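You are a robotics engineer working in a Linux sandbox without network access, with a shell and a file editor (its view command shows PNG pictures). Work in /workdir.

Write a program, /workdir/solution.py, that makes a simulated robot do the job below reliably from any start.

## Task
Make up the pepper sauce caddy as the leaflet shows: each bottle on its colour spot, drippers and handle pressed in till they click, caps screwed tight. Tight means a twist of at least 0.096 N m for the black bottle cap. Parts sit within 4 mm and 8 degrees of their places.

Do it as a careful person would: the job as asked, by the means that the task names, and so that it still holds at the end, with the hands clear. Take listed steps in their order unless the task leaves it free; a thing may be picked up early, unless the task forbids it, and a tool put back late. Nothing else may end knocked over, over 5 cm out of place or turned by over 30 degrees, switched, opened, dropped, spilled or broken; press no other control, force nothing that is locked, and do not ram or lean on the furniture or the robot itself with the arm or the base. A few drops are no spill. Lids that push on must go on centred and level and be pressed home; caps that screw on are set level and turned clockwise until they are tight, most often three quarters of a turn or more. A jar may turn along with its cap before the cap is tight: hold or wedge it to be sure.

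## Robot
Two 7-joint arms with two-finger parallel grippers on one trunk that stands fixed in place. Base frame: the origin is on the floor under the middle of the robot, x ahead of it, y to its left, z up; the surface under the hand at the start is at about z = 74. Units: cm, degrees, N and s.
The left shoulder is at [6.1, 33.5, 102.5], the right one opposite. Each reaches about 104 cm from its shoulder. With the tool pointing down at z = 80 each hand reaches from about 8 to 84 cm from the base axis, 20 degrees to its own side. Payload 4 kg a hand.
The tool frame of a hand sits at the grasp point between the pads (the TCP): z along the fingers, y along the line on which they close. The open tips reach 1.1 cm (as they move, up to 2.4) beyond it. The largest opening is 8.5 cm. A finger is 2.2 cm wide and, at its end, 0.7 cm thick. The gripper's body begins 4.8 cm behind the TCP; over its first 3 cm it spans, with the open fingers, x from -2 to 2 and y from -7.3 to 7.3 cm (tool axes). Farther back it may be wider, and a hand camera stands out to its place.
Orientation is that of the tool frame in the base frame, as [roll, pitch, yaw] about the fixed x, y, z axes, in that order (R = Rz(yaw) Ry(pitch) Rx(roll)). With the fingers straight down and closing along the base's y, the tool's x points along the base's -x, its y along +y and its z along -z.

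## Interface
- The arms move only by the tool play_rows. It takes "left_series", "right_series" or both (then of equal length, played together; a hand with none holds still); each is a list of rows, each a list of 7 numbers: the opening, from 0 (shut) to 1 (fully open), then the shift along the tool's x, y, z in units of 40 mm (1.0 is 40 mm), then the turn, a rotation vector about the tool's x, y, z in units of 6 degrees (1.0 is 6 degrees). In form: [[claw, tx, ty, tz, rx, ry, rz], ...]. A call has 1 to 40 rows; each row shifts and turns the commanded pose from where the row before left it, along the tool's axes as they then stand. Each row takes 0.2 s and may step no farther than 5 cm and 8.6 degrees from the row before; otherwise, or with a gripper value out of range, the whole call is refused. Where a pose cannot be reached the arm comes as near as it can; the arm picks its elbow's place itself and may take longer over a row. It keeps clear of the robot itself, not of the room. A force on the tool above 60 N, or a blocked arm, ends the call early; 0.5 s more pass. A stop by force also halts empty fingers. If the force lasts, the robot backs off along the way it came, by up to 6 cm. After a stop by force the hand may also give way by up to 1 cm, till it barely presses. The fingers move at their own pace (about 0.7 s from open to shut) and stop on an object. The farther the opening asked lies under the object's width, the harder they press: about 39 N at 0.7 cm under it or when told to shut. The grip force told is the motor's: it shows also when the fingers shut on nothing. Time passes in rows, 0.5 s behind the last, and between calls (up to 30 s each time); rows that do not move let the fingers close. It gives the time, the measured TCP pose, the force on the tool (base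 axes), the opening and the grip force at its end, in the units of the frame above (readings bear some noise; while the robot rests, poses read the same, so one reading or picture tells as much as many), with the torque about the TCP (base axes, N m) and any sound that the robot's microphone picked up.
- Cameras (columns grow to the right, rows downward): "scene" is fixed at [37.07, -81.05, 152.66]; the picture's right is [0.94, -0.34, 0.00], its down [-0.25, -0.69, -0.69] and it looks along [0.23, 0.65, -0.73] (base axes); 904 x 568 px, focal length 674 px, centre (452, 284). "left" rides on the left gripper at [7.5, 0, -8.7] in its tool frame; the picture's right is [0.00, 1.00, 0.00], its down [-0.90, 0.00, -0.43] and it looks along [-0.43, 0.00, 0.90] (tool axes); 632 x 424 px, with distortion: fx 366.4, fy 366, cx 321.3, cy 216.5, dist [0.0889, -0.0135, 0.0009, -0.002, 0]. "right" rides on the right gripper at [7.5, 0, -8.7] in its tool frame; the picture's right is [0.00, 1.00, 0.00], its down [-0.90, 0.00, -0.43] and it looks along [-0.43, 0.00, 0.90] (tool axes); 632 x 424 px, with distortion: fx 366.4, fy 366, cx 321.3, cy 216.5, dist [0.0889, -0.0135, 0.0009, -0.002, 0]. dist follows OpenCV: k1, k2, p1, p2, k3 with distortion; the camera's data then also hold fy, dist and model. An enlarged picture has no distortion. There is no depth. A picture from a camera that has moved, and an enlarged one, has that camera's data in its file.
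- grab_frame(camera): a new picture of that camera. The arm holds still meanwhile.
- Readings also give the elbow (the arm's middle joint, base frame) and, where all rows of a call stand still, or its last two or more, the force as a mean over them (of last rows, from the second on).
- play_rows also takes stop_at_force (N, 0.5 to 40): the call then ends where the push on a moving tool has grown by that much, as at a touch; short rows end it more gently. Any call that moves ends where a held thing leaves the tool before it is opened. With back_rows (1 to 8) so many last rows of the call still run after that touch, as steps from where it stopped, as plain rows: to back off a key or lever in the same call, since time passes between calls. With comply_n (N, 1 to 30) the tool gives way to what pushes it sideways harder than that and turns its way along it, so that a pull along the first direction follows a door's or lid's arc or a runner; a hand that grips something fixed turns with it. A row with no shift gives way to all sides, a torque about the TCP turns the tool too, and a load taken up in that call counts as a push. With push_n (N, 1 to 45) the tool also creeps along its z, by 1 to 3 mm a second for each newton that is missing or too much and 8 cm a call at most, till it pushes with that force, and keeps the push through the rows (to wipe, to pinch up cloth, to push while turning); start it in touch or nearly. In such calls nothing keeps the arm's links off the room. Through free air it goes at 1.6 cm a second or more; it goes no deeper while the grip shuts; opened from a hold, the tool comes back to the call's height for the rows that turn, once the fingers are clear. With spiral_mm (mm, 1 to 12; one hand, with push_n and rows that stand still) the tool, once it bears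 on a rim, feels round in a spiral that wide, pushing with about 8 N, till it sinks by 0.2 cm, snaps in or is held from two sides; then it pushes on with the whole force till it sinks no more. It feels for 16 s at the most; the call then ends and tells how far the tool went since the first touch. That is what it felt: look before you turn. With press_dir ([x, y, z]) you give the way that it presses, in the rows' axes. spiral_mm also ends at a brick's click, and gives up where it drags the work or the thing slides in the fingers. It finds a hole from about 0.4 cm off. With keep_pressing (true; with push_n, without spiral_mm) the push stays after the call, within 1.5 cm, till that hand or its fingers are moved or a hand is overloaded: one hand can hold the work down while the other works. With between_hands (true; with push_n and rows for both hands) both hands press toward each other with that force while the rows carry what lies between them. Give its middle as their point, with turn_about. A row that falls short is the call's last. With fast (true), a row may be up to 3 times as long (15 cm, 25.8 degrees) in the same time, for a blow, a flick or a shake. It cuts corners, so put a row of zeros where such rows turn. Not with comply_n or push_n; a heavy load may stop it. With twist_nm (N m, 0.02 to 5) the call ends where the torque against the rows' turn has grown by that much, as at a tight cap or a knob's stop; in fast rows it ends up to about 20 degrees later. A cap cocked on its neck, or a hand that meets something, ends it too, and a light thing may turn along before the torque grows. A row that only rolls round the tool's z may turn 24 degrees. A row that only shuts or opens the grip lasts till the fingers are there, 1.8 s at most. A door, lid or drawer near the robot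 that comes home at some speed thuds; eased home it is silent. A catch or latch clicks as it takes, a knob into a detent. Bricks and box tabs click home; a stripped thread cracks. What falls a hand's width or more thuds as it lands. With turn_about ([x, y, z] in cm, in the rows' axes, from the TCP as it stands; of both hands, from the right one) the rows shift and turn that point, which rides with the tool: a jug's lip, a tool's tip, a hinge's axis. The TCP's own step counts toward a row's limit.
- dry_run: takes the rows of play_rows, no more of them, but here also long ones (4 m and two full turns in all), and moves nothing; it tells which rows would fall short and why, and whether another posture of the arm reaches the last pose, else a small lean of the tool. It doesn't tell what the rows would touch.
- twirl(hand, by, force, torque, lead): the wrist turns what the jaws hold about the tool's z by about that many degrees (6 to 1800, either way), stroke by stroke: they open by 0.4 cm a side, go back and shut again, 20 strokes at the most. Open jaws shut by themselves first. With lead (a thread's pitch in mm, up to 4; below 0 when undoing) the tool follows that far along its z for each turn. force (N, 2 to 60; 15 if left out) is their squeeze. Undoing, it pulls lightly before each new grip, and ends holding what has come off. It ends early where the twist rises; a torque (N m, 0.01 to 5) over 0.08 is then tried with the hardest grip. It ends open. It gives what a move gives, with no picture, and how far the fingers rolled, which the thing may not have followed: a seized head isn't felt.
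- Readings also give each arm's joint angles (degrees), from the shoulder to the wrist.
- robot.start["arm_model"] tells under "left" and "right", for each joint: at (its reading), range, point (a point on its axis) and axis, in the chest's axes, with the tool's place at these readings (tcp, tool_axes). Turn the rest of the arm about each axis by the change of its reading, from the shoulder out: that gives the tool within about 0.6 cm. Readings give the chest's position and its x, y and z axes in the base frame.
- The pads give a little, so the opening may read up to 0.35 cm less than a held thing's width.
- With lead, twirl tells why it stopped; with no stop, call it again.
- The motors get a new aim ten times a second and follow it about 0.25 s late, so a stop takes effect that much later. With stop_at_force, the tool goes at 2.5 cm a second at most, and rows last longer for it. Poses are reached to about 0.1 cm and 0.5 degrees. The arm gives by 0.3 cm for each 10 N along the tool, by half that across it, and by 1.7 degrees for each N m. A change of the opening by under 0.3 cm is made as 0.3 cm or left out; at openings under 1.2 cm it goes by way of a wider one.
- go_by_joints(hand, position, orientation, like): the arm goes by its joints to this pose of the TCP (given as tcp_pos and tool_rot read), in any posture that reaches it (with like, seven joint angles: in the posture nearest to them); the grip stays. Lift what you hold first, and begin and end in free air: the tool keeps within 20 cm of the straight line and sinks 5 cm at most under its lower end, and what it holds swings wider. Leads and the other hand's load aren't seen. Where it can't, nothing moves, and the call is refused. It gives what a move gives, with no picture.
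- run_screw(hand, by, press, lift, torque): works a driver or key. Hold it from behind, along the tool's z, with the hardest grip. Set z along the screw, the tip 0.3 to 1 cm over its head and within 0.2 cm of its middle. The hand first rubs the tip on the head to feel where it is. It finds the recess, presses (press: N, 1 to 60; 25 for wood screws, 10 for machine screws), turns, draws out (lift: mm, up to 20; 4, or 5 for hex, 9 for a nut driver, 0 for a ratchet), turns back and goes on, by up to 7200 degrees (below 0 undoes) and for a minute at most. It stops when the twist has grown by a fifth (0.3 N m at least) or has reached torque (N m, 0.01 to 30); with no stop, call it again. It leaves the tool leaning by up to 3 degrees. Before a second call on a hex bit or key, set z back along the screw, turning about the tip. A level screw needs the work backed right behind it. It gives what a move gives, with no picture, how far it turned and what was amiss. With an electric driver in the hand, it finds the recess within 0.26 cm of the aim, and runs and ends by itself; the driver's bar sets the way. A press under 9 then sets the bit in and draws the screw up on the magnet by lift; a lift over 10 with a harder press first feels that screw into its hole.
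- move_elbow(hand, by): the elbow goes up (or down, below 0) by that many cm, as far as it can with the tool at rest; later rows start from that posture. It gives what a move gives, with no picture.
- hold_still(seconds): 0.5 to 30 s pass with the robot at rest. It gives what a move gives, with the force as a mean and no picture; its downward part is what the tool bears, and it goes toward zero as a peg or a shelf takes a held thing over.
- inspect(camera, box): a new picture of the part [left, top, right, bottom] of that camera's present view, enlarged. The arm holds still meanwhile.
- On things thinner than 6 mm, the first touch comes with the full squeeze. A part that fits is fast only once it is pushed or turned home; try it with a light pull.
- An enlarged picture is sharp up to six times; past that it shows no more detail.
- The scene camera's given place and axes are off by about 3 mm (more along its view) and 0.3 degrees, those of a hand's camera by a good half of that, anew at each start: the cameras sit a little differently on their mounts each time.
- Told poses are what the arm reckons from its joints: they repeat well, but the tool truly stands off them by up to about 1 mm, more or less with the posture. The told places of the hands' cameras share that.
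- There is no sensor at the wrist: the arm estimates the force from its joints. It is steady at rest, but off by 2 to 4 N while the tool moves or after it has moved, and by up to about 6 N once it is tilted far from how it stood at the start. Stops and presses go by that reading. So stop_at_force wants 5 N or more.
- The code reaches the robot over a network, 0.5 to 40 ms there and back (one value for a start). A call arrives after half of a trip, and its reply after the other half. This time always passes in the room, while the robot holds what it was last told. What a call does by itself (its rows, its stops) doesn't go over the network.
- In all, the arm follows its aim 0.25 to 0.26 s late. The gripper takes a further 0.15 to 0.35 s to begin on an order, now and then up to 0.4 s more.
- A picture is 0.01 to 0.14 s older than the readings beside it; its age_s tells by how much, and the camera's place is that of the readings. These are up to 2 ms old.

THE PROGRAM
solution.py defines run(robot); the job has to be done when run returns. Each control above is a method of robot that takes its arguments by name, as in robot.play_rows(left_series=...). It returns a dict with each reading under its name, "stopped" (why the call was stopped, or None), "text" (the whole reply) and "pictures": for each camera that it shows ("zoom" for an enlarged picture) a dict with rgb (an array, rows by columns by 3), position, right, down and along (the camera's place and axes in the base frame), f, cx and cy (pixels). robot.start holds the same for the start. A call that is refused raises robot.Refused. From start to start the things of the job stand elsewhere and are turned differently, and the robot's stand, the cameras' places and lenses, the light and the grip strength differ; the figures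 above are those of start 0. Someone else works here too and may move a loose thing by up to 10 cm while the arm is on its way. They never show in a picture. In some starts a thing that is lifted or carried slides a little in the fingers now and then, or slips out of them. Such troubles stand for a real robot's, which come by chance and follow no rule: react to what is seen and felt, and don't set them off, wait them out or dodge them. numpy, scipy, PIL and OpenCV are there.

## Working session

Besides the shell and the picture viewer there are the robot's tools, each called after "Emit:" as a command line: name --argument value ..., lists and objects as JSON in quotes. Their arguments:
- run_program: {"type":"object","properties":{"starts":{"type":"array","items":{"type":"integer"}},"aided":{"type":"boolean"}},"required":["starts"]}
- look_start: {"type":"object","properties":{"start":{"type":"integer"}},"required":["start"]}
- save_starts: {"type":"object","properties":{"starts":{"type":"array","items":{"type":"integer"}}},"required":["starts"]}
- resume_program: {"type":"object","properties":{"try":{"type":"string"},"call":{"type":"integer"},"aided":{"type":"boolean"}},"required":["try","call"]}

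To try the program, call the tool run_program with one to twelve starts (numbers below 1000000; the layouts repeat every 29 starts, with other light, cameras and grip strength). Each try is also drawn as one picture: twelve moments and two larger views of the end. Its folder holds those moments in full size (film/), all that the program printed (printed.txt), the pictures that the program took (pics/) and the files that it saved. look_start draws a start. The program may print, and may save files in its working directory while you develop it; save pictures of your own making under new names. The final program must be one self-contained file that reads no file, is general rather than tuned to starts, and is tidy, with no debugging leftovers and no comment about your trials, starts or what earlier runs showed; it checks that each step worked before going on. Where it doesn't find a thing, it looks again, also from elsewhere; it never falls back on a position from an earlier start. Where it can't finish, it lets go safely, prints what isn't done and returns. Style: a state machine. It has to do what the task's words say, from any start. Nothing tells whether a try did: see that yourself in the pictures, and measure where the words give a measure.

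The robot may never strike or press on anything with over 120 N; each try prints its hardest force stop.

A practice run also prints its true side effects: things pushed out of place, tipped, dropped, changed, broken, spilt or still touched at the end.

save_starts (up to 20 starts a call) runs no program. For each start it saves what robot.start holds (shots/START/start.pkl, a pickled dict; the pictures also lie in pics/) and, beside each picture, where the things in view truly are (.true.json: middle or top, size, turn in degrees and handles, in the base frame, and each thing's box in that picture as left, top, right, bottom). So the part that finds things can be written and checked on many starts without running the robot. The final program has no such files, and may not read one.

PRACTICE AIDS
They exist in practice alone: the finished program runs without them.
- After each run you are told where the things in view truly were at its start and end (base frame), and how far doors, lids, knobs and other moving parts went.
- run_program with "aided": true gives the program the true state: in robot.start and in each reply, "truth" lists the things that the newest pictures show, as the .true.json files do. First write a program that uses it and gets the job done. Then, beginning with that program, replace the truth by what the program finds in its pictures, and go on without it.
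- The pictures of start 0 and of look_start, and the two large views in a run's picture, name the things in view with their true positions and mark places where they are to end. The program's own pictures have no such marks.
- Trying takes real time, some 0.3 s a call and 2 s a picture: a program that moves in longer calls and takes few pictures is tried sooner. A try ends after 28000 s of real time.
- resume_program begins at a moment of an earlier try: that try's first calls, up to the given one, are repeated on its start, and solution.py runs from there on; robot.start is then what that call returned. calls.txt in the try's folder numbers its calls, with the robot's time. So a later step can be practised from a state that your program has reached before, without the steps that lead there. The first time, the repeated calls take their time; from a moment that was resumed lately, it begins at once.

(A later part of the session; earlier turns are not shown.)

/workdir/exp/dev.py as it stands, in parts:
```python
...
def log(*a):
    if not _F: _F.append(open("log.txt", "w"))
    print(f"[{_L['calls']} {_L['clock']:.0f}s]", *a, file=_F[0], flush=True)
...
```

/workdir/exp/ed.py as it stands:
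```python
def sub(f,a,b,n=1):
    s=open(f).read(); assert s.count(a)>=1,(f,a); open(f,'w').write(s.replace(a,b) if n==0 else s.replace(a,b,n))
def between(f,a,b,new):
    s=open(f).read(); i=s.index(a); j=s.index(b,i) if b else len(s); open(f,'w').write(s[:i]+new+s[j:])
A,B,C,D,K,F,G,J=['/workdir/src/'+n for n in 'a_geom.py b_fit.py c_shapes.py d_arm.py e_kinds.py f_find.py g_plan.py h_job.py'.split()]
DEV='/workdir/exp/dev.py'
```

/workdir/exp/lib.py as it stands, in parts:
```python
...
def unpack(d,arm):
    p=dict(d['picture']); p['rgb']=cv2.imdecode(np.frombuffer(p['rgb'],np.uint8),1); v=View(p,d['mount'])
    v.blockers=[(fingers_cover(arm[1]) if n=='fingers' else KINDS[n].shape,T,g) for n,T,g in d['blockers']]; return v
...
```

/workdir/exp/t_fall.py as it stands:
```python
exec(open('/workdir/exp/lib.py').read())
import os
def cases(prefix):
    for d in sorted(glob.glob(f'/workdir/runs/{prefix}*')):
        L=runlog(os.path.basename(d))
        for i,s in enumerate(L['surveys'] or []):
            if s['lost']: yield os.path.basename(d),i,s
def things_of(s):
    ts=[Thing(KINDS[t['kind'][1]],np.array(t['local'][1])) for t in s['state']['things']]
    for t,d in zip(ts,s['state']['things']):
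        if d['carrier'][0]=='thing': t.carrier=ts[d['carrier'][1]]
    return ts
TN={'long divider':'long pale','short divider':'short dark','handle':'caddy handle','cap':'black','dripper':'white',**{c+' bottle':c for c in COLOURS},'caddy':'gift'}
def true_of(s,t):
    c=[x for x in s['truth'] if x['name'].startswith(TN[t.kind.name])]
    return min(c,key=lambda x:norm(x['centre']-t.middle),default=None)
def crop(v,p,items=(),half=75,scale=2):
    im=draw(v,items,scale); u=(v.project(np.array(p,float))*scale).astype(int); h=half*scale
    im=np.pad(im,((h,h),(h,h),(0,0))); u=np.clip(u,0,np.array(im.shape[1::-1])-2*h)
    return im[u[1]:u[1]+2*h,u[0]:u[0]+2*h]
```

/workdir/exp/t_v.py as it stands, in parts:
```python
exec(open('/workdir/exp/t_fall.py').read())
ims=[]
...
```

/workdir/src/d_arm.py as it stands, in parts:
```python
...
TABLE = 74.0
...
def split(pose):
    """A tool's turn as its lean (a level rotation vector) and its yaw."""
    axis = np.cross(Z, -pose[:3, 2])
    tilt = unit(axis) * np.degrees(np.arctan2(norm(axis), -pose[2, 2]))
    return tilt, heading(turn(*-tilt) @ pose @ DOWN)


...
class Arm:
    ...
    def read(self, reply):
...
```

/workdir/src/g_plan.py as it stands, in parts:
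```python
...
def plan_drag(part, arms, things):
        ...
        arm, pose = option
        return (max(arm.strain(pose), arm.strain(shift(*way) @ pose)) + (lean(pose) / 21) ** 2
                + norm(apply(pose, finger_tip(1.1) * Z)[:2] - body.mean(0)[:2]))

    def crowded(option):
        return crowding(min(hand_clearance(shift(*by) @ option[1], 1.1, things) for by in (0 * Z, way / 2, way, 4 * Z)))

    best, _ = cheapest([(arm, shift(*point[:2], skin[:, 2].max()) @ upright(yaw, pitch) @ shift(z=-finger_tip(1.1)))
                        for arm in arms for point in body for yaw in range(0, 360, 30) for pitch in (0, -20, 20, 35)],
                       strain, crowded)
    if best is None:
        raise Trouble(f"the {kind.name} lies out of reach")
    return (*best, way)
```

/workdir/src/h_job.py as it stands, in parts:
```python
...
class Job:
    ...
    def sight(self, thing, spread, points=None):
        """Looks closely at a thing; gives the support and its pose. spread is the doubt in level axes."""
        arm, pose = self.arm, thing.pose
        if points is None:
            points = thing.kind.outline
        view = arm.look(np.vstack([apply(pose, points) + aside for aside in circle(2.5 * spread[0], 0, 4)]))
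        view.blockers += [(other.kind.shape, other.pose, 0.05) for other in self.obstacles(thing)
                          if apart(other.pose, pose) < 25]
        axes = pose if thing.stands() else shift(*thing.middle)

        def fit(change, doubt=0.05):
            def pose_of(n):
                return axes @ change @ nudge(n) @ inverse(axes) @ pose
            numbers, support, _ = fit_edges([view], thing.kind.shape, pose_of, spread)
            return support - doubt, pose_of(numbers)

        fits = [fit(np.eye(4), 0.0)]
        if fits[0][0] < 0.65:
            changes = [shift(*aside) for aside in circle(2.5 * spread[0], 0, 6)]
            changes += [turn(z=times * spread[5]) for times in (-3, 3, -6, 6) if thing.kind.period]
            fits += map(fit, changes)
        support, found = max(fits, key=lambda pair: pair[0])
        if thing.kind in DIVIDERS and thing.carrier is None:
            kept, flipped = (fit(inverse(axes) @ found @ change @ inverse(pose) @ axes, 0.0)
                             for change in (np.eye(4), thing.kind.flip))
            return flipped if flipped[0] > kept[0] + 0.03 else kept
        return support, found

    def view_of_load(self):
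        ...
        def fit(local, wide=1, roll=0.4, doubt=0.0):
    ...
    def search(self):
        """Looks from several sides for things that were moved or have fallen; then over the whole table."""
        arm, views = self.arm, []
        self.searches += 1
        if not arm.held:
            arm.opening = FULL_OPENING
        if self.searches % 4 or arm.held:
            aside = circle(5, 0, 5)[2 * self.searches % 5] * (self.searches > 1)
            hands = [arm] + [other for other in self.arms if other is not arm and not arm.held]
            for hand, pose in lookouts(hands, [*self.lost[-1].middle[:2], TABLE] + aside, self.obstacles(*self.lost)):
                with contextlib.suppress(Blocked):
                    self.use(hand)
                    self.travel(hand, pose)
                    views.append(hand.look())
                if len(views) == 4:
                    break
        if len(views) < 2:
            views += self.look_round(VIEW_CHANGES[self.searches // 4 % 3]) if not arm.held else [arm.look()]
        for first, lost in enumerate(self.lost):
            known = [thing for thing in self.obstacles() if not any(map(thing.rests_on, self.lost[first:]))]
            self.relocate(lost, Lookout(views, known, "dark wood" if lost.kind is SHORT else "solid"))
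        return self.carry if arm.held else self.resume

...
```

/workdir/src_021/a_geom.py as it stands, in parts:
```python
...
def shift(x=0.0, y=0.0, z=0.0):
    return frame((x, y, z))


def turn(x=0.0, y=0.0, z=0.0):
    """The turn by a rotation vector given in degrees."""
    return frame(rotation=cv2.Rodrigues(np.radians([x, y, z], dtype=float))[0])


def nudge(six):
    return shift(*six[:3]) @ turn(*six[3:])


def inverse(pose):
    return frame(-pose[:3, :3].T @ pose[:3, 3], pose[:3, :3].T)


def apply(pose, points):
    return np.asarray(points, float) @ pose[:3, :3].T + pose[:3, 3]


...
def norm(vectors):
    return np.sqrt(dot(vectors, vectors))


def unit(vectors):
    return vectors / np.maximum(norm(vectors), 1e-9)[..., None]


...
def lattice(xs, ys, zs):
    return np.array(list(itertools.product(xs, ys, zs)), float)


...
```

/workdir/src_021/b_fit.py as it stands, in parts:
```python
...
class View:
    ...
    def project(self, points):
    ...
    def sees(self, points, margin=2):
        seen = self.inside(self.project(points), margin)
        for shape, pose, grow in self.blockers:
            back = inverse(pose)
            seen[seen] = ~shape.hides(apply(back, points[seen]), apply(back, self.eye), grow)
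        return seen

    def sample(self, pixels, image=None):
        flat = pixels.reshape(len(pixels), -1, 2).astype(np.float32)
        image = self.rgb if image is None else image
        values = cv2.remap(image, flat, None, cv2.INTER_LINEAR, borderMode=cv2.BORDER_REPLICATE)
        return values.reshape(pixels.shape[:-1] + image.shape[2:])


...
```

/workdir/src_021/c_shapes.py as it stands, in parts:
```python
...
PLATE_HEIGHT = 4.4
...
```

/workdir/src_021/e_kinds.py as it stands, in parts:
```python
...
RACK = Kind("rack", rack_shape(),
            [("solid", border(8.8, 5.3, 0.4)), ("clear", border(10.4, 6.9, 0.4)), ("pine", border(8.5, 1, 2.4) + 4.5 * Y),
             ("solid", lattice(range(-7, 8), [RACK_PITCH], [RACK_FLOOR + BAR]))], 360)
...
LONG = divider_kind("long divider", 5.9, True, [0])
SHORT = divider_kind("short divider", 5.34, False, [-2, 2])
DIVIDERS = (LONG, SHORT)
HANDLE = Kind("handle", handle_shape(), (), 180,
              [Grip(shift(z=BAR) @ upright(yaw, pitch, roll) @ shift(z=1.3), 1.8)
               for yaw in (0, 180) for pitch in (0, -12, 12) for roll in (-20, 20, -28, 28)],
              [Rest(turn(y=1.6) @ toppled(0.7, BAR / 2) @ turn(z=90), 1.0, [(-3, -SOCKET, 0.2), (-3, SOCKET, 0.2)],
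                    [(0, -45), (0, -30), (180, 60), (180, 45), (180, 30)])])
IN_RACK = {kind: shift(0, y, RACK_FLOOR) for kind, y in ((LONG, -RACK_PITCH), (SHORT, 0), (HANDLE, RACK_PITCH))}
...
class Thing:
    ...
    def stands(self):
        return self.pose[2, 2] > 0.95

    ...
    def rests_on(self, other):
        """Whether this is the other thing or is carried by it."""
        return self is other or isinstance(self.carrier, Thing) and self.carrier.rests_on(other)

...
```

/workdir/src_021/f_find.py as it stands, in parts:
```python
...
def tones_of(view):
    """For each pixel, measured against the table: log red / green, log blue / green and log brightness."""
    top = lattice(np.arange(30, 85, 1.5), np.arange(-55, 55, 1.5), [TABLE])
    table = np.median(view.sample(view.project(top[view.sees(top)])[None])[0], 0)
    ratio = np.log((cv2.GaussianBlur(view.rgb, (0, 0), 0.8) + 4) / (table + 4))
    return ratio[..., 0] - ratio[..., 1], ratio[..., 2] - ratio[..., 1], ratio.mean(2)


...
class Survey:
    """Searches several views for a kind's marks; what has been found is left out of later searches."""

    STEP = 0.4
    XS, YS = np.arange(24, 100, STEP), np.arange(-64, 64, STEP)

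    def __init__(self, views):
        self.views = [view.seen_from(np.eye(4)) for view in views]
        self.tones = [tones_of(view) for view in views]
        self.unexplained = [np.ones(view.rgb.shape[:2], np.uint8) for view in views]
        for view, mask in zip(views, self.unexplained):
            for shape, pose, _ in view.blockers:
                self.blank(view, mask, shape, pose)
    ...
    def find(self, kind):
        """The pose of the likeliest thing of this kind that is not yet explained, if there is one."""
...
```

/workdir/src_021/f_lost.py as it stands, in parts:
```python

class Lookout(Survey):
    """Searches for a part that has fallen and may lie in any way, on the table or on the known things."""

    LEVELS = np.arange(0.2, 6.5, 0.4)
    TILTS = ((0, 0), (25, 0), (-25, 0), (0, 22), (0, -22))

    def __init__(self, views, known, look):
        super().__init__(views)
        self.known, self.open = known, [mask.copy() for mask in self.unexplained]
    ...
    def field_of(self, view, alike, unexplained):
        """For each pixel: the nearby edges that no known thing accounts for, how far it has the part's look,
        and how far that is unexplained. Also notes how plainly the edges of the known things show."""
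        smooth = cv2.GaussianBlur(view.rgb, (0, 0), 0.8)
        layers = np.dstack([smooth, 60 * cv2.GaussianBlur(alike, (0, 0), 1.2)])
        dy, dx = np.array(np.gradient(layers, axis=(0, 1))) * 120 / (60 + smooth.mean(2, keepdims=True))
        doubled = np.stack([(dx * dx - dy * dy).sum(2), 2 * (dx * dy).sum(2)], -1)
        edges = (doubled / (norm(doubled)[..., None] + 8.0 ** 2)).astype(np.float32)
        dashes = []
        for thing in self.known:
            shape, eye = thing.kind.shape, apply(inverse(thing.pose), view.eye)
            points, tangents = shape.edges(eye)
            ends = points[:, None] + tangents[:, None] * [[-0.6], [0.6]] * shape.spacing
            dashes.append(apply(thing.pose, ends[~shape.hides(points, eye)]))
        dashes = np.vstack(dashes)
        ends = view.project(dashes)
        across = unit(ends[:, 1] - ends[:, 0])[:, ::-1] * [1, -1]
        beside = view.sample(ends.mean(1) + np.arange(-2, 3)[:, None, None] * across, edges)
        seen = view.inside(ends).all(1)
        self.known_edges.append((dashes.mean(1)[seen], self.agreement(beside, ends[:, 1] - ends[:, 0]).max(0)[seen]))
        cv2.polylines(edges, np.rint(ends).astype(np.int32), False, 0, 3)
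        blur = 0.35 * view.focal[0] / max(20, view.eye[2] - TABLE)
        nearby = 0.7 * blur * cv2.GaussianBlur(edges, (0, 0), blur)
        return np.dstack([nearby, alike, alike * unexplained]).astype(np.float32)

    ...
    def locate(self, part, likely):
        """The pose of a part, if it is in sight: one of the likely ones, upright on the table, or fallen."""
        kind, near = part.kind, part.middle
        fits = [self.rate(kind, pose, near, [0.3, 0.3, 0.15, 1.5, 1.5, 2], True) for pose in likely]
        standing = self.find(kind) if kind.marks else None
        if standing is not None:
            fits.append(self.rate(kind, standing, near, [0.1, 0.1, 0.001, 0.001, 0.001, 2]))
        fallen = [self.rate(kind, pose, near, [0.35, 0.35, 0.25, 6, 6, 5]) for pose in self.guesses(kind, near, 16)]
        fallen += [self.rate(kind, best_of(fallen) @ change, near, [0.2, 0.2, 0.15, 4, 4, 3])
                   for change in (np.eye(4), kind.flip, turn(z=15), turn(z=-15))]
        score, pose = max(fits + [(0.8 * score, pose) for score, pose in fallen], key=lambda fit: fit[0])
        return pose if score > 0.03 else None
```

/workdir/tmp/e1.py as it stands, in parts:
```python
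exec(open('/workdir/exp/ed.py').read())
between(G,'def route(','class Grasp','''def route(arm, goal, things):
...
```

```bash
cd /workdir && python3 - <<'E'
exec(open('exp/ed.py').read())
LO='/workdir/src/f_lost.py'
sub(J,"""        support, found = max(fits, key=lambda pair: pair[0])
        if thing.kind in DIVIDERS and thing.carrier is None:
            kept, flipped = (fit(inverse(axes) @ found @ change @ inverse(pose) @ axes, 0.0)
                             for change in (np.eye(4), thing.kind.flip))
            return flipped if flipped[0] > kept[0] + 0.03 else kept
        return support, found
""","""        support, found = max(fits, key=lambda pair: pair[0])
        return support, found if thing.stands() else told_by_slot([view], thing.kind, found)
""")
sub(LO,"""class Lookout(Survey):""",'''def told_by_slot(views, kind, pose):
    """The pose; flipped if it is a divider's and its face shows the slot on the other side."""
    def plainness(pose):
        total = 0.0
        for view in views:
            eye = apply(inverse(pose), view.eye)
            heights = np.linspace(0.4, 1.8, 6) + PLATE_HEIGHT / 2 * (kind is LONG)
            points = apply(pose, lattice([-1.1, 0, 1.1], [0.4 * np.sign(eye[1])], heights)).reshape(3, -1, 3)
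            left, slot, right = view.sample(view.project(points), np.log(view.rgb + 10))
            total += unit(eye)[1] ** 2 * (np.minimum(norm(slot - left), norm(slot - right)) * view.sees(points[1])).mean()
        return total

    return pose @ kind.flip if kind in DIVIDERS and plainness(pose @ kind.flip) > plainness(pose) + 0.02 else pose


class Lookout(Survey):''')
sub(LO,"""        layers = np.dstack([smooth, 60""","""        per_cm = view.focal[0] / max(20, view.eye[2] - TABLE)
        patch = np.ones((int(4 * per_cm) * 2 + 1,) * 2, np.uint8)
        beyond_the_table = cv2.morphologyEx(unexplained * (alike > 0.3), cv2.MORPH_OPEN, patch)
        alike = alike * (1 - cv2.dilate(beyond_the_table, patch[::2, ::2]))
        layers = np.dstack([smooth, 60""")
sub(LO,"""        blur = 0.35 * view.focal[0] / max(20, view.eye[2] - TABLE)
        nearby = 0.7 * blur * cv2.GaussianBlur(edges, (0, 0), blur)
""","""        nearby = 0.245 * per_cm * cv2.GaussianBlur(edges, (0, 0), 0.35 * per_cm)
""")
sub(LO,"""        score, pose = max(fits + [(0.8 * score, pose) for score, pose in fallen], key=lambda fit: fit[0])
        return pose if score > 0.03 else None
""","""        score, pose = max(fallen, key=lambda fit: fit[0])
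        pose = shift(z=max(0, TABLE - apply(pose, kind.outline)[:, 2].min())) @ told_by_slot(self.views, kind, pose)
        has_stood = kind.marks and part.stands() and part.pose[2, 3] < TABLE + 0.5
        score, pose = max(fits + [(score * (0.6 if has_stood else 0.8), pose)], key=lambda fit: fit[0])
        return pose if score > 0.03 else None
""")
sub(F,"""    table = np.median(view.sample(view.project(top[view.sees(top)])[None])[0], 0)
""","""    table = np.median(view.sample(np.vstack([view.project(top[view.sees(top)]), view.centre])[None])[0], 0)
""")
sub(F,"np.arange(30, 85, 1.5), np.arange(-55","np.arange(30, 85, 1.5), np.arange(-55")
sub(F,"XS, YS = np.arange(24, 100, STEP)","XS, YS = np.arange(24, 108, STEP)")
sub(G,"for pitch in (0, -20, 20, 35)]","for pitch in (0, -20, 20, 35, 50)]")
E
cat > exp/t_fall2.py <<'E'
exec(open('/workdir/exp/t_fall.py').read())
import time
FIX={'start87':nudge([0.13,0.1,0.63,-0.02,-0.01,-0.03])}
ENDS={'022_start71':dict(centre=np.array([56.6,32.2,75.6]),tilt=125)}
for spec in sys.argv[1:]:
  pre,_,idx=spec.partition(':')
  for n,(r,i,s) in enumerate(cases(pre)):
    if idx and str(n) not in idx.split(','): continue
    ts=things_of(s); t=ts[s['lost'][-1]]; tr=true_of(s,t) or ENDS.get(r)
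    if tr is None: continue
    if r.endswith('start87'):
        for v in s['views']:
            if abs(v[0]['mount'][1,3]-.38)<.02: v[0]['mount']=FIX['start87']
    t0=time.time(); views=[unpack(*v) for v in s['views']]
    L=Lookout(views,[x for x in ts if not x.rests_on(t) and x.carrier is not None or x.carrier is None and x is not t],'dark wood' if t.kind is SHORT else 'solid')
    rates=[]; r0=L.rate
    def rate(*a):
        x=r0(*a); rates.append(x); return x
    L.rate=rate
    rack=[x for x in ts if x.kind is RACK][0]
    p=L.locate(t,[rack.pose@IN_RACK[t.kind]@shift(z=1)@turn(x=a)@shift(z=-1) for a in ((0,-7,7) if t.kind is HANDLE else (0,))] if t.kind in IN_RACK else []) if t.kind.rests else L.find(t.kind)
    err=lambda p:norm(apply(p,t.kind.middle)-tr['centre'])
    print(r,n,t.kind.name,f"{time.time()-t0:.0f}s tilt {tr['tilt']} ->",'none' if p is None else f"{err(p):.2f} t{np.degrees(np.arccos(p[2,2])):.0f}",f"first {[(round(float(x[0]),2),round(float(err(x[1])),1)) for x in rates[:1]]} right {max([x[0] for x in rates if err(x[1])<=.6],default=0):.2f}",'wrong',f"{max([x[0] for x in rates if err(x[1])>1],default=0):.2f}",flush=True)
    if p is not None and t.kind in DIVIDERS:
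        pickle.dump((t.kind.name,p,s['views']),open(f'/workdir/tmp/div_{r}_{n}.pkl','wb'))
E
rm -f tmp/div_*; (python3 exp/t_fall2.py 022_start71:0,1 022_start87 022_start91 022_start95:1,2,3 > tmp/o1 & python3 exp/t_fall2.py 022_start67:0,1,2,7 022_start69 021_start67:0,1 021_start71 > tmp/o2; wait); cat tmp/o1 tmp/o2
```

```text
022_start71 0 short divider 21s tilt 57 -> 0.17 t62 first [(0.0, 5.0)] right 0.06 wrong 0.01
022_start71 1 short divider 24s tilt 125 -> 0.27 t125 first [(0.0, 7.9)] right 0.13 wrong 0.03
022_start87 0 long divider 24s tilt 0 -> 0.06 t0 first [(0.25, 0.1)] right 0.25 wrong 0.04
022_start87 1 dripper 7s tilt 0 -> 0.19 t0 first [(0.3, 0.2)] right 0.34 wrong 0.00
022_start87 2 dripper 6s tilt 180 -> 0.25 t172 first [(0.21, 0.2)] right 0.36 wrong 0.00
022_start87 3 cap 6s tilt 90 -> 0.28 t88 first [(0.12, 0.2)] right 0.26 wrong 0.13
022_start87 4 cap 6s tilt 0 -> 0.18 t0 first [(0.34, 0.2)] right 0.37 wrong 0.00
022_start87 5 caddy 1s tilt 0 -> 0.14 t0 first [] right 0.00 wrong 0.00
022_start87 6 handle 21s tilt 88 -> 0.27 t88 first [(0.0, 20.3)] right 0.22 wrong 0.12
022_start87 7 handle 18s tilt 88 -> 0.22 t89 first [(-0.0, 20.5)] right 0.33 wrong 0.14
022_start87 8 handle 15s tilt 88 -> 0.25 t89 first [(0.0, 20.5)] right 0.36 wrong 0.18
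022_start91 0 long divider 24s tilt 125 -> 0.24 t124 first [(0.01, 2.3)] right 0.23 wrong 0.05
022_start91 1 long divider 21s tilt 90 -> 0.13 t89 first [(0.0, 6.9)] right 0.49 wrong 0.07
022_start91 2 long divider 23s tilt 90 -> 0.14 t90 first [(0.0, 11.2)] right 0.48 wrong 0.10
022_start91 3 long divider 37s tilt 90 -> 0.15 t92 first [(0.01, 14.5)] right 0.41 wrong 0.16
022_start91 4 long divider 23s tilt 0 -> 0.45 t179 first [(0.0, 13.8)] right 0.30 wrong 0.20
022_start91 5 long divider 18s tilt 180 -> 0.15 t180 first [(0.0, 23.7)] right 0.40 wrong 0.10
022_start95 1 long divider 16s tilt 124 -> 0.18 t123 first [(0.01, 2.4)] right 0.17 wrong 0.10
022_start95 2 long divider 19s tilt 90 -> 0.18 t90 first [(0.0, 6.8)] right 0.49 wrong 0.06
022_start95 3 long divider 17s tilt 90 -> 0.20 t89 first [(0.02, 10.2)] right 0.48 wrong 0.10
022_start67 0 long divider 21s tilt 125 -> 0.04 t125 first [(0.01, 2.6)] right 0.20 wrong 0.09
022_start67 1 long divider 27s tilt 90 -> 0.06 t91 first [(0.0, 7.7)] right 0.48 wrong 0.14
022_start67 2 long divider 21s tilt 90 -> 0.20 t88 first [(0.0, 11.1)] right 0.46 wrong 0.19
022_start67 7 long divider 34s tilt 90 -> 0.12 t90 first [(0.0, 6.5)] right 0.45 wrong 0.14
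022_start69 0 long divider 19s tilt 0 -> 0.06 t1 first [(0.11, 0.1)] right 0.11 wrong 0.02
022_start69 1 long divider 19s tilt 0 -> 0.11 t0 first [(0.0, 36.7)] right 0.35 wrong 0.09
022_start69 2 long divider 18s tilt 180 -> 0.26 t180 first [(-0.0, 71.4)] right 0.41 wrong 0.18
022_start69 3 long divider 34s tilt 0 -> 0.10 t0 first [(0.0, 17.2)] right 0.35 wrong 0.11
021_start67 0 long divider 21s tilt 0 -> 0.12 t1 first [(0.28, 0.1)] right 0.28 wrong 0.01
021_start67 1 short divider 19s tilt 106 -> 0.08 t106 first [(0.0, 8.2)] right 0.20 wrong 0.06
021_start71 0 short divider 24s tilt 90 -> 0.31 t91 first [(0.0, 3.7)] right 0.12 wrong 0.03
021_start71 1 short divider 21s tilt 90 -> 0.27 t92 first [(0.0, 7.8)] right 0.23 wrong 0.04
```

```bash
cd /workdir; wc -l src/*.py; cat build.py; ls runs exp; cat src/a_geom.py src/b_fit.py
```

```text
    93 src/a_geom.py
   239 src/b_fit.py
   194 src/c_shapes.py
   251 src/d_arm.py
   151 src/e_kinds.py
   126 src/f_find.py
   171 src/f_lost.py
   269 src/g_plan.py
   675 src/h_job.py
  2169 total
"usage: build.py [dev files...]  -> solution.py (src/*.py, then the dev files)"
import glob,sys
parts=sorted(glob.glob('/workdir/src/[a-z]_*.py'))+sys.argv[1:]
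open('/workdir/solution.py','w').write(''.join(open(p).read() for p in parts))
compile(open('/workdir/solution.py').read(),'solution.py','exec')
exp:
base.py
bias.py
caps.py
data.py
dev.py
dims.py
drop.py
drops1.py
drops2.py
e1.py
e2.py
e3.py
ed.py
fake.py
lib.py
s1.py
short.py
sim.py
slides.py
t_cal.py
t_dry.py
t_fall.py
t_fall2.py
t_find.py
t_load.py
t_mem.py
t_ortho.py
t_park.py
t_post.py
t_stand.py
t_sup.py
t_survey.py
t_v.py
tq.py
vis0.py

runs:
002_start0
003_start0
004_start2
005_start2
005_start4
006_start0
006_start1
006_start11
006_start12
006_start13
006_start2
006_start3
006_start4
006_start5
006_start6
006_start7
006_start9
007_start0
007_start11
007_start13
007_start4
008_start0
008_start13
008_start4
009_start1
009_start13
009_start2
009_start3
009_start4
009_start5
009_start7
009_start9
010_start9
011_start0
011_start1
011_start10
011_start12
011_start14
011_start2
011_start3
011_start4
011_start5
011_start6
011_start7
011_start8
012_start3
013_start3
014_start29
014_start30
014_start31
014_start32
014_start33
014_start34
014_start35
014_start36
014_start38
014_start39
015_start0
016_start11
016_start13
016_start14
016_start2
016_start3
016_start8
017_start11
018_start11
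019_start0
019_start1
019_start2
019_start3
019_start4
019_start5
019_start6
019_start7
020_start58
020_start59
020_start62
020_start63
020_start64
020_start65
021_start66
021_start67
021_start68
021_start69
021_start70
021_start71
022_start67
022_start69
022_start71
022_start87
022_start91
022_start95
import contextlib
import copy
import functools
import itertools
import re

import cv2
import numpy as np
from scipy.spatial.transform import Rotation

# ----------------------------------------------------------------------------
# Frames (cm, degrees; poses are 4 x 4 matrices)
# ----------------------------------------------------------------------------

X, Y, Z = np.eye(3)


def frame(position=(0, 0, 0), rotation=np.eye(3)):
    pose = np.eye(4)
    pose[:3, :3], pose[:3, 3] = rotation, position
    return pose


def shift(x=0.0, y=0.0, z=0.0):
    return frame((x, y, z))


def turn(x=0.0, y=0.0, z=0.0):
    """The turn by a rotation vector given in degrees."""
    return frame(rotation=cv2.Rodrigues(np.radians([x, y, z], dtype=float))[0])


def nudge(six):
    return shift(*six[:3]) @ turn(*six[3:])


def inverse(pose):
    return frame(-pose[:3, :3].T @ pose[:3, 3], pose[:3, :3].T)


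def apply(pose, points):
    return np.asarray(points, float) @ pose[:3, :3].T + pose[:3, 3]


def rotation_vector(pose):
    return Rotation.from_matrix(pose[:3, :3]).as_rotvec(degrees=True)


def numbers_of(pose):
    return np.concatenate([pose[:3, 3], rotation_vector(pose)])


def heading(pose):
    return float(np.degrees(np.arctan2(pose[1, 0], pose[0, 0])))


def lean(pose):
    """The angle between a frame's z axis and the vertical."""
    return float(np.degrees(np.arccos(min(1.0, abs(pose[2, 2])))))


def wrap(angle, period=360.0):
    return (angle + period / 2) % period - period / 2


def dot(a, b):
    return np.einsum("...i,...i", a, b)


def norm(vectors):
    return np.sqrt(dot(vectors, vectors))


def unit(vectors):
    return vectors / np.maximum(norm(vectors), 1e-9)[..., None]


def apart(a, b):
    """The level distance between two poses."""
    return float(norm(a[:2, 3] - b[:2, 3]))


def mirrored(*values):
    return itertools.product(*[(-v, v) for v in values])


def lattice(xs, ys, zs):
    return np.array(list(itertools.product(xs, ys, zs)), float)


def circle(radius, height, count=12):
    angles = np.linspace(0, 2 * np.pi, count, endpoint=False)
    return np.stack([radius * np.cos(angles), radius * np.sin(angles), np.full(count, height)], 1)


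# ----------------------------------------------------------------------------
# Shapes, pictures, and the fit of a shape's edges to pictures
# ----------------------------------------------------------------------------

class Shape:
    """A rigid thing: the edges that show in a picture, and its solids (glass hides nothing)."""

    def __init__(self, spacing):
        self.spacing = spacing
        self.points, self.tangents = np.zeros((0, 3)), np.zeros((0, 3))
        self.rods, self.boxes, self.drums, self.glass = [], [], [], []

    def _add(self, points, tangents):
        self.points = np.vstack([self.points, points])
        self.tangents = np.vstack([self.tangents, np.broadcast_to(tangents, points.shape)])

    def _along(self, a, b):
        count = max(1, int(norm(b - a) / self.spacing))
        return a + np.outer((np.arange(count) + 1) / (count + 1), b - a)

    def line(self, *corners):
        corners = np.array(corners, float)
        for a, b in zip(corners, corners[1:]):
            self._add(self._along(a, b), unit(b - a))

    def ring(self, centre, radius, u=X, v=Y, count=12):
        count = max(count, int(2 * np.pi * radius / self.spacing))
        angles = np.linspace(0, 2 * np.pi, count, endpoint=False)[:, None]
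        self._add(centre + radius * (np.cos(angles) * u + np.sin(angles) * v),
                  np.cos(angles) * v - np.sin(angles) * u)

    def rod(self, a, b, radius):
        """The two outlines of a cylinder, which depend on where it is seen from."""
        a, b = np.array(a, float), np.array(b, float)
        self.rods.append((self._along(a, b), unit(b - a), radius))

    def box(self, a, b):
        self.boxes.append((np.minimum(a, b), np.maximum(a, b)))

    def block(self, a, b):
        """A box whose top shows its four edges."""
        self.box(a, b)
        self.line((a[0], a[1], b[2]), (b[0], a[1], b[2]), b, (a[0], b[1], b[2]), (a[0], a[1], b[2]))

    def drum(self, radius, bottom, top):
        self.drums.append((radius, bottom, top))

    def edges(self, eye):
        points, tangents = [self.points], [self.tangents]
        for axis_points, axis, radius in self.rods:
            across = eye - axis_points[0]
            across -= axis * (across @ axis)
            cosine = min(0.99, radius / max(norm(across), 1e-6))
            for side in (-1, 1):
                sideways = side * np.sqrt(1 - cosine ** 2) * np.cross(axis, unit(across))
                points.append(axis_points + radius * (cosine * unit(across) + sideways))
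                tangents.append(np.broadcast_to(axis, axis_points.shape))
        return np.vstack(points), np.vstack(tangents)

    def hides(self, points, eye, grow=-0.02):
        """Which of the points the solids hide from the eye (all in the shape's frame)."""
        ray = eye - points
        ray = np.where(np.abs(ray) < 1e-9, 1e-9, ray)
        hidden = np.zeros(len(points), bool)
        for low, high in self.boxes:
            a, b = (low - grow - points) / ray, (high + grow - points) / ray
            enter, leave = np.minimum(a, b).max(1), np.maximum(a, b).min(1)
            hidden |= np.maximum(enter, 0) < np.minimum(leave, 1)
        for radius, bottom, top in self.drums:
            a, b = (bottom - grow - points[:, 2]) / ray[:, 2], (top + grow - points[:, 2]) / ray[:, 2]
            enter, leave = np.maximum(np.minimum(a, b), 0), np.minimum(np.maximum(a, b), 1)
            nearest = -(points[:, :2] * ray[:, :2]).sum(1) / (ray[:, :2] ** 2).sum(1)
            nearest = np.minimum(np.maximum(nearest, enter), leave)
            hidden |= (enter < leave) & (norm(points[:, :2] + nearest[:, None] * ray[:, :2]) < radius + grow)
        return hidden

    def distance(self, points):
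        """How far each point is from the nearest solid (below zero inside it)."""
        boxes = (np.abs(points - (low + high) / 2) - (high - low) / 2 for low, high in self.boxes)
        drums = (np.stack([norm(points[..., :2]) - radius,
                           np.abs(points[..., 2] - (bottom + top) / 2) - (top - bottom) / 2], -1)
                 for radius, bottom, top in self.drums + self.glass)
        return functools.reduce(np.minimum, (norm(np.maximum(beyond, 0)) + np.minimum(beyond.max(-1), 0)
                                             for beyond in itertools.chain(boxes, drums)))

    def clouds(self, count=2):
        """For each solid, points on its outside."""
        angles = np.radians(np.arange(0, 360, 45))
        return ([lattice(*np.linspace(low, high, count).T) for low, high in self.boxes]
                + [np.array([(radius * np.cos(a), radius * np.sin(a), z) for a in angles for z in (bottom, top)])
                   for radius, bottom, top in self.drums + self.glass])


class View:
    """A picture with its camera's pose (x right, y down, z along) and what stands in the way."""

    def __init__(self, picture, mount=np.eye(4)):
        axes = np.array([picture[k] for k in ("right", "down", "along")], float).T
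        self.told = frame(picture["position"], Rotation.from_matrix(axes).as_matrix())
        self.pose = self.told @ mount
        self.rgb = picture["rgb"].astype(np.float32)
        self.focal = np.array([picture["f"], picture.get("fy", picture["f"])], float)
        self.centre = np.array([picture["cx"], picture["cy"]], float) - 0.5
        self.distortion = picture.get("dist")
        self.size = np.array(self.rgb.shape[1::-1])
        self.blockers = []

    @property
    def eye(self):
        return self.pose[:3, 3]

    def seen_from(self, pose):
        """The same view with its poses given in another frame."""
        view, back = copy.copy(self), inverse(pose)
        view.pose = back @ self.pose
        view.blockers = [(shape, back @ at, grow) for shape, at, grow in self.blockers]
        return view

    def project(self, points):
        local = (points - self.eye) @ self.pose[:3, :3]
        xy = np.clip(local[..., :2] / np.maximum(local[..., 2:], 1e-3), -1.6, 1.6)
        if self.distortion is not None:
            k1, k2, p1, p2, k3 = self.distortion
            x, y, r2 = xy[..., 0], xy[..., 1], np.minimum((xy ** 2).sum(-1), 2.0)
            gain = 1 + r2 * (k1 + r2 * (k2 + r2 * k3))
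            xy = np.stack([x * gain + 2 * p1 * x * y + p2 * (r2 + 2 * x * x),
                           y * gain + p1 * (r2 + 2 * y * y) + 2 * p2 * x * y], -1)
        return xy * self.focal + self.centre

    def scale(self, point):
        """Pixels per cm at a point."""
        return self.focal[0] / max(1.0, (point - self.eye) @ self.pose[:3, 2])

    def inside(self, pixels, margin=2):
        return ((pixels >= margin) & (pixels < self.size - 1 - margin)).all(-1)

    def sees(self, points, margin=2):
        seen = self.inside(self.project(points), margin)
        for shape, pose, grow in self.blockers:
            back = inverse(pose)
            seen[seen] = ~shape.hides(apply(back, points[seen]), apply(back, self.eye), grow)
        return seen

    def sample(self, pixels, image=None):
        flat = pixels.reshape(len(pixels), -1, 2).astype(np.float32)
        image = self.rgb if image is None else image
        values = cv2.remap(image, flat, None, cv2.INTER_LINEAR, borderMode=cv2.BORDER_REPLICATE)
        return values.reshape(pixels.shape[:-1] + image.shape[2:])


class EdgeProbe:
    """How strong an edge is at each distance across a shape's expected edges in one picture."""

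    STEPS = 24

    def __init__(self, view, shape, pose, span):
        eye = apply(inverse(pose), view.eye)
        local, tangents = shape.edges(eye)
        points = apply(pose, local)
        pixels = view.project(points)
        scale = view.scale(points.mean(0))
        along = (view.project(points + 0.01 * tangents @ pose[:3, :3].T) - pixels) / (0.01 * scale)
        keep = view.sees(points, 5) & ~shape.hides(local, eye) & (norm(along) > 0.2)
        self.view, self.local, self.pixels, self.keep = view, local[keep], pixels[keep], keep
        self.count = int(keep.sum())
        self.step = max(0.5, span * scale / self.STEPS)
        self.pixel = 1 / scale
        along = unit(along[keep])
        self.normal = along[:, ::-1] * [1, -1]
        if not self.count:
            return
        across = np.arange(-self.STEPS - 6, self.STEPS + 7) * self.step
        width = np.linspace(-1, 1, 7) * min(5.0, 0.25 * shape.spacing * scale)
        grid = (self.pixels[:, None, None] + across[:, None, None] * self.normal[:, None, None]
                + width[:, None] * along[:, None, None])
        profile = view.sample(grid).mean(2)
        profile = cv2.GaussianBlur(profile, (9, 1), max(0.8, 1.0 / self.step))
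        slope = norm(profile[:, 2:] - profile[:, :-2]) / (2 * min(self.step, 1.0))
        slope = slope[:, 4:-4] * 120 / (60 + profile[:, 5:-5].mean(2))
        left, middle, right = slope[:, :-2], slope[:, 1:-1], slope[:, 2:]
        is_peak = (middle >= left) & (middle > right)
        between = 0.5 * (left - right) / np.minimum(left + right - 2 * middle, -1e-6)
        self.places = (np.arange(-self.STEPS, self.STEPS + 1) + between * is_peak) * self.step * self.pixel
        self.strength = is_peak * middle ** 2 / (middle ** 2 + 5.0 ** 2)

    def offsets(self, pose):
        """How far (cm) the edges of the shape in this pose lie across from the probed ones."""
        return ((self.view.project(apply(pose, self.local)) - self.pixels) * self.normal).sum(1) * self.pixel


def fit_edges(views, shape, pose_of, spread, tolerance=0.03, start=None):
    """Fits pose_of(numbers) to the pictures; spread is the doubt about each number.

    Gives the numbers, the share of the edges that the pictures bear out, and the numbers' doubt."""
    spread = np.array(spread, float)
    numbers = np.zeros(len(spread)) if start is None else np.array(start, float)
    trials = np.random.default_rng(0).normal(size=(1500, len(spread)))
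    support, doubt = 0.0, spread
    for stage, span in enumerate((None, 6 * tolerance, 4 * tolerance)):
        pose = pose_of(numbers)
        moved = [pose_of(numbers + step) for step in np.diag(spread * 0.01)]
        if span is None:
            corners = shape.edges(10 * Z)[0]
            reach = norm(np.hstack([apply(m, corners) - apply(pose, corners) for m in moved]))
            span = max(8 * tolerance, 200 * np.percentile(reach, 75))
        probes = [p for p in (EdgeProbe(v, shape, pose, span) for v in views) if p.count]
        if sum(p.count for p in probes) < 8:
            return numbers, 0.0, spread
        slopes = np.vstack([np.stack([p.offsets(m) * 100 for m in moved], 1) for p in probes])
        places, strength = np.vstack([p.places for p in probes]), np.vstack([p.strength for p in probes])
        sharp = np.concatenate([np.full(p.count, max(tolerance, 0.9 * p.pixel)) for p in probes])
        prior, change = numbers / spread, np.zeros(len(spread))
        if stage == 0:
            cell = np.concatenate([np.full(p.count, p.step * p.pixel) for p in probes])
            rows = np.arange(len(cell))
            for size, blur in ((1.0, 3.0), (0.4, 1.8), (0.15, 1.2)):
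                field = np.pad(cv2.GaussianBlur(strength, (13, 1), blur), ((0, 0), (1, 1)))
                guesses = change + size * trials * (np.arange(len(trials)) > 0)[:, None]
                columns = (np.rint(some @ slopes.T / cell).astype(int) + EdgeProbe.STEPS + 1
                           for some in np.split(guesses, 15))
                score = np.concatenate([field[rows, np.clip(at, 0, field.shape[1] - 1)].mean(1) for at in columns])
                change = guesses[np.argmax(score * np.exp(-0.01 * norm(prior + guesses) ** 2))]
        for widen in (2.5, 2.0, 1.5, 1.2, 1.0, 1.0):
            misses = places - (slopes @ change)[:, None]
            pull = strength * np.exp(-0.5 * (misses / (widen * sharp[:, None])) ** 2)
            best = np.arange(len(pull)), pull.argmax(1)
            weight = pull[best] / (1.5 * sharp) ** 2
            normal = slopes.T @ (slopes * weight[:, None]) + np.eye(len(spread))
            change = change + np.linalg.solve(normal, slopes.T @ (weight * misses[best]) - prior - change)
        numbers = numbers + change * spread
        support, doubt = float(pull[best].mean()), np.sqrt(np.diag(np.linalg.inv(normal))) * spread
    return numbers, support, doubt


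def best_of(fits):
    """Of several (support, pose), the pose that the pictures bear out best."""
    return max(fits, key=lambda fit: fit[0])[1]
```

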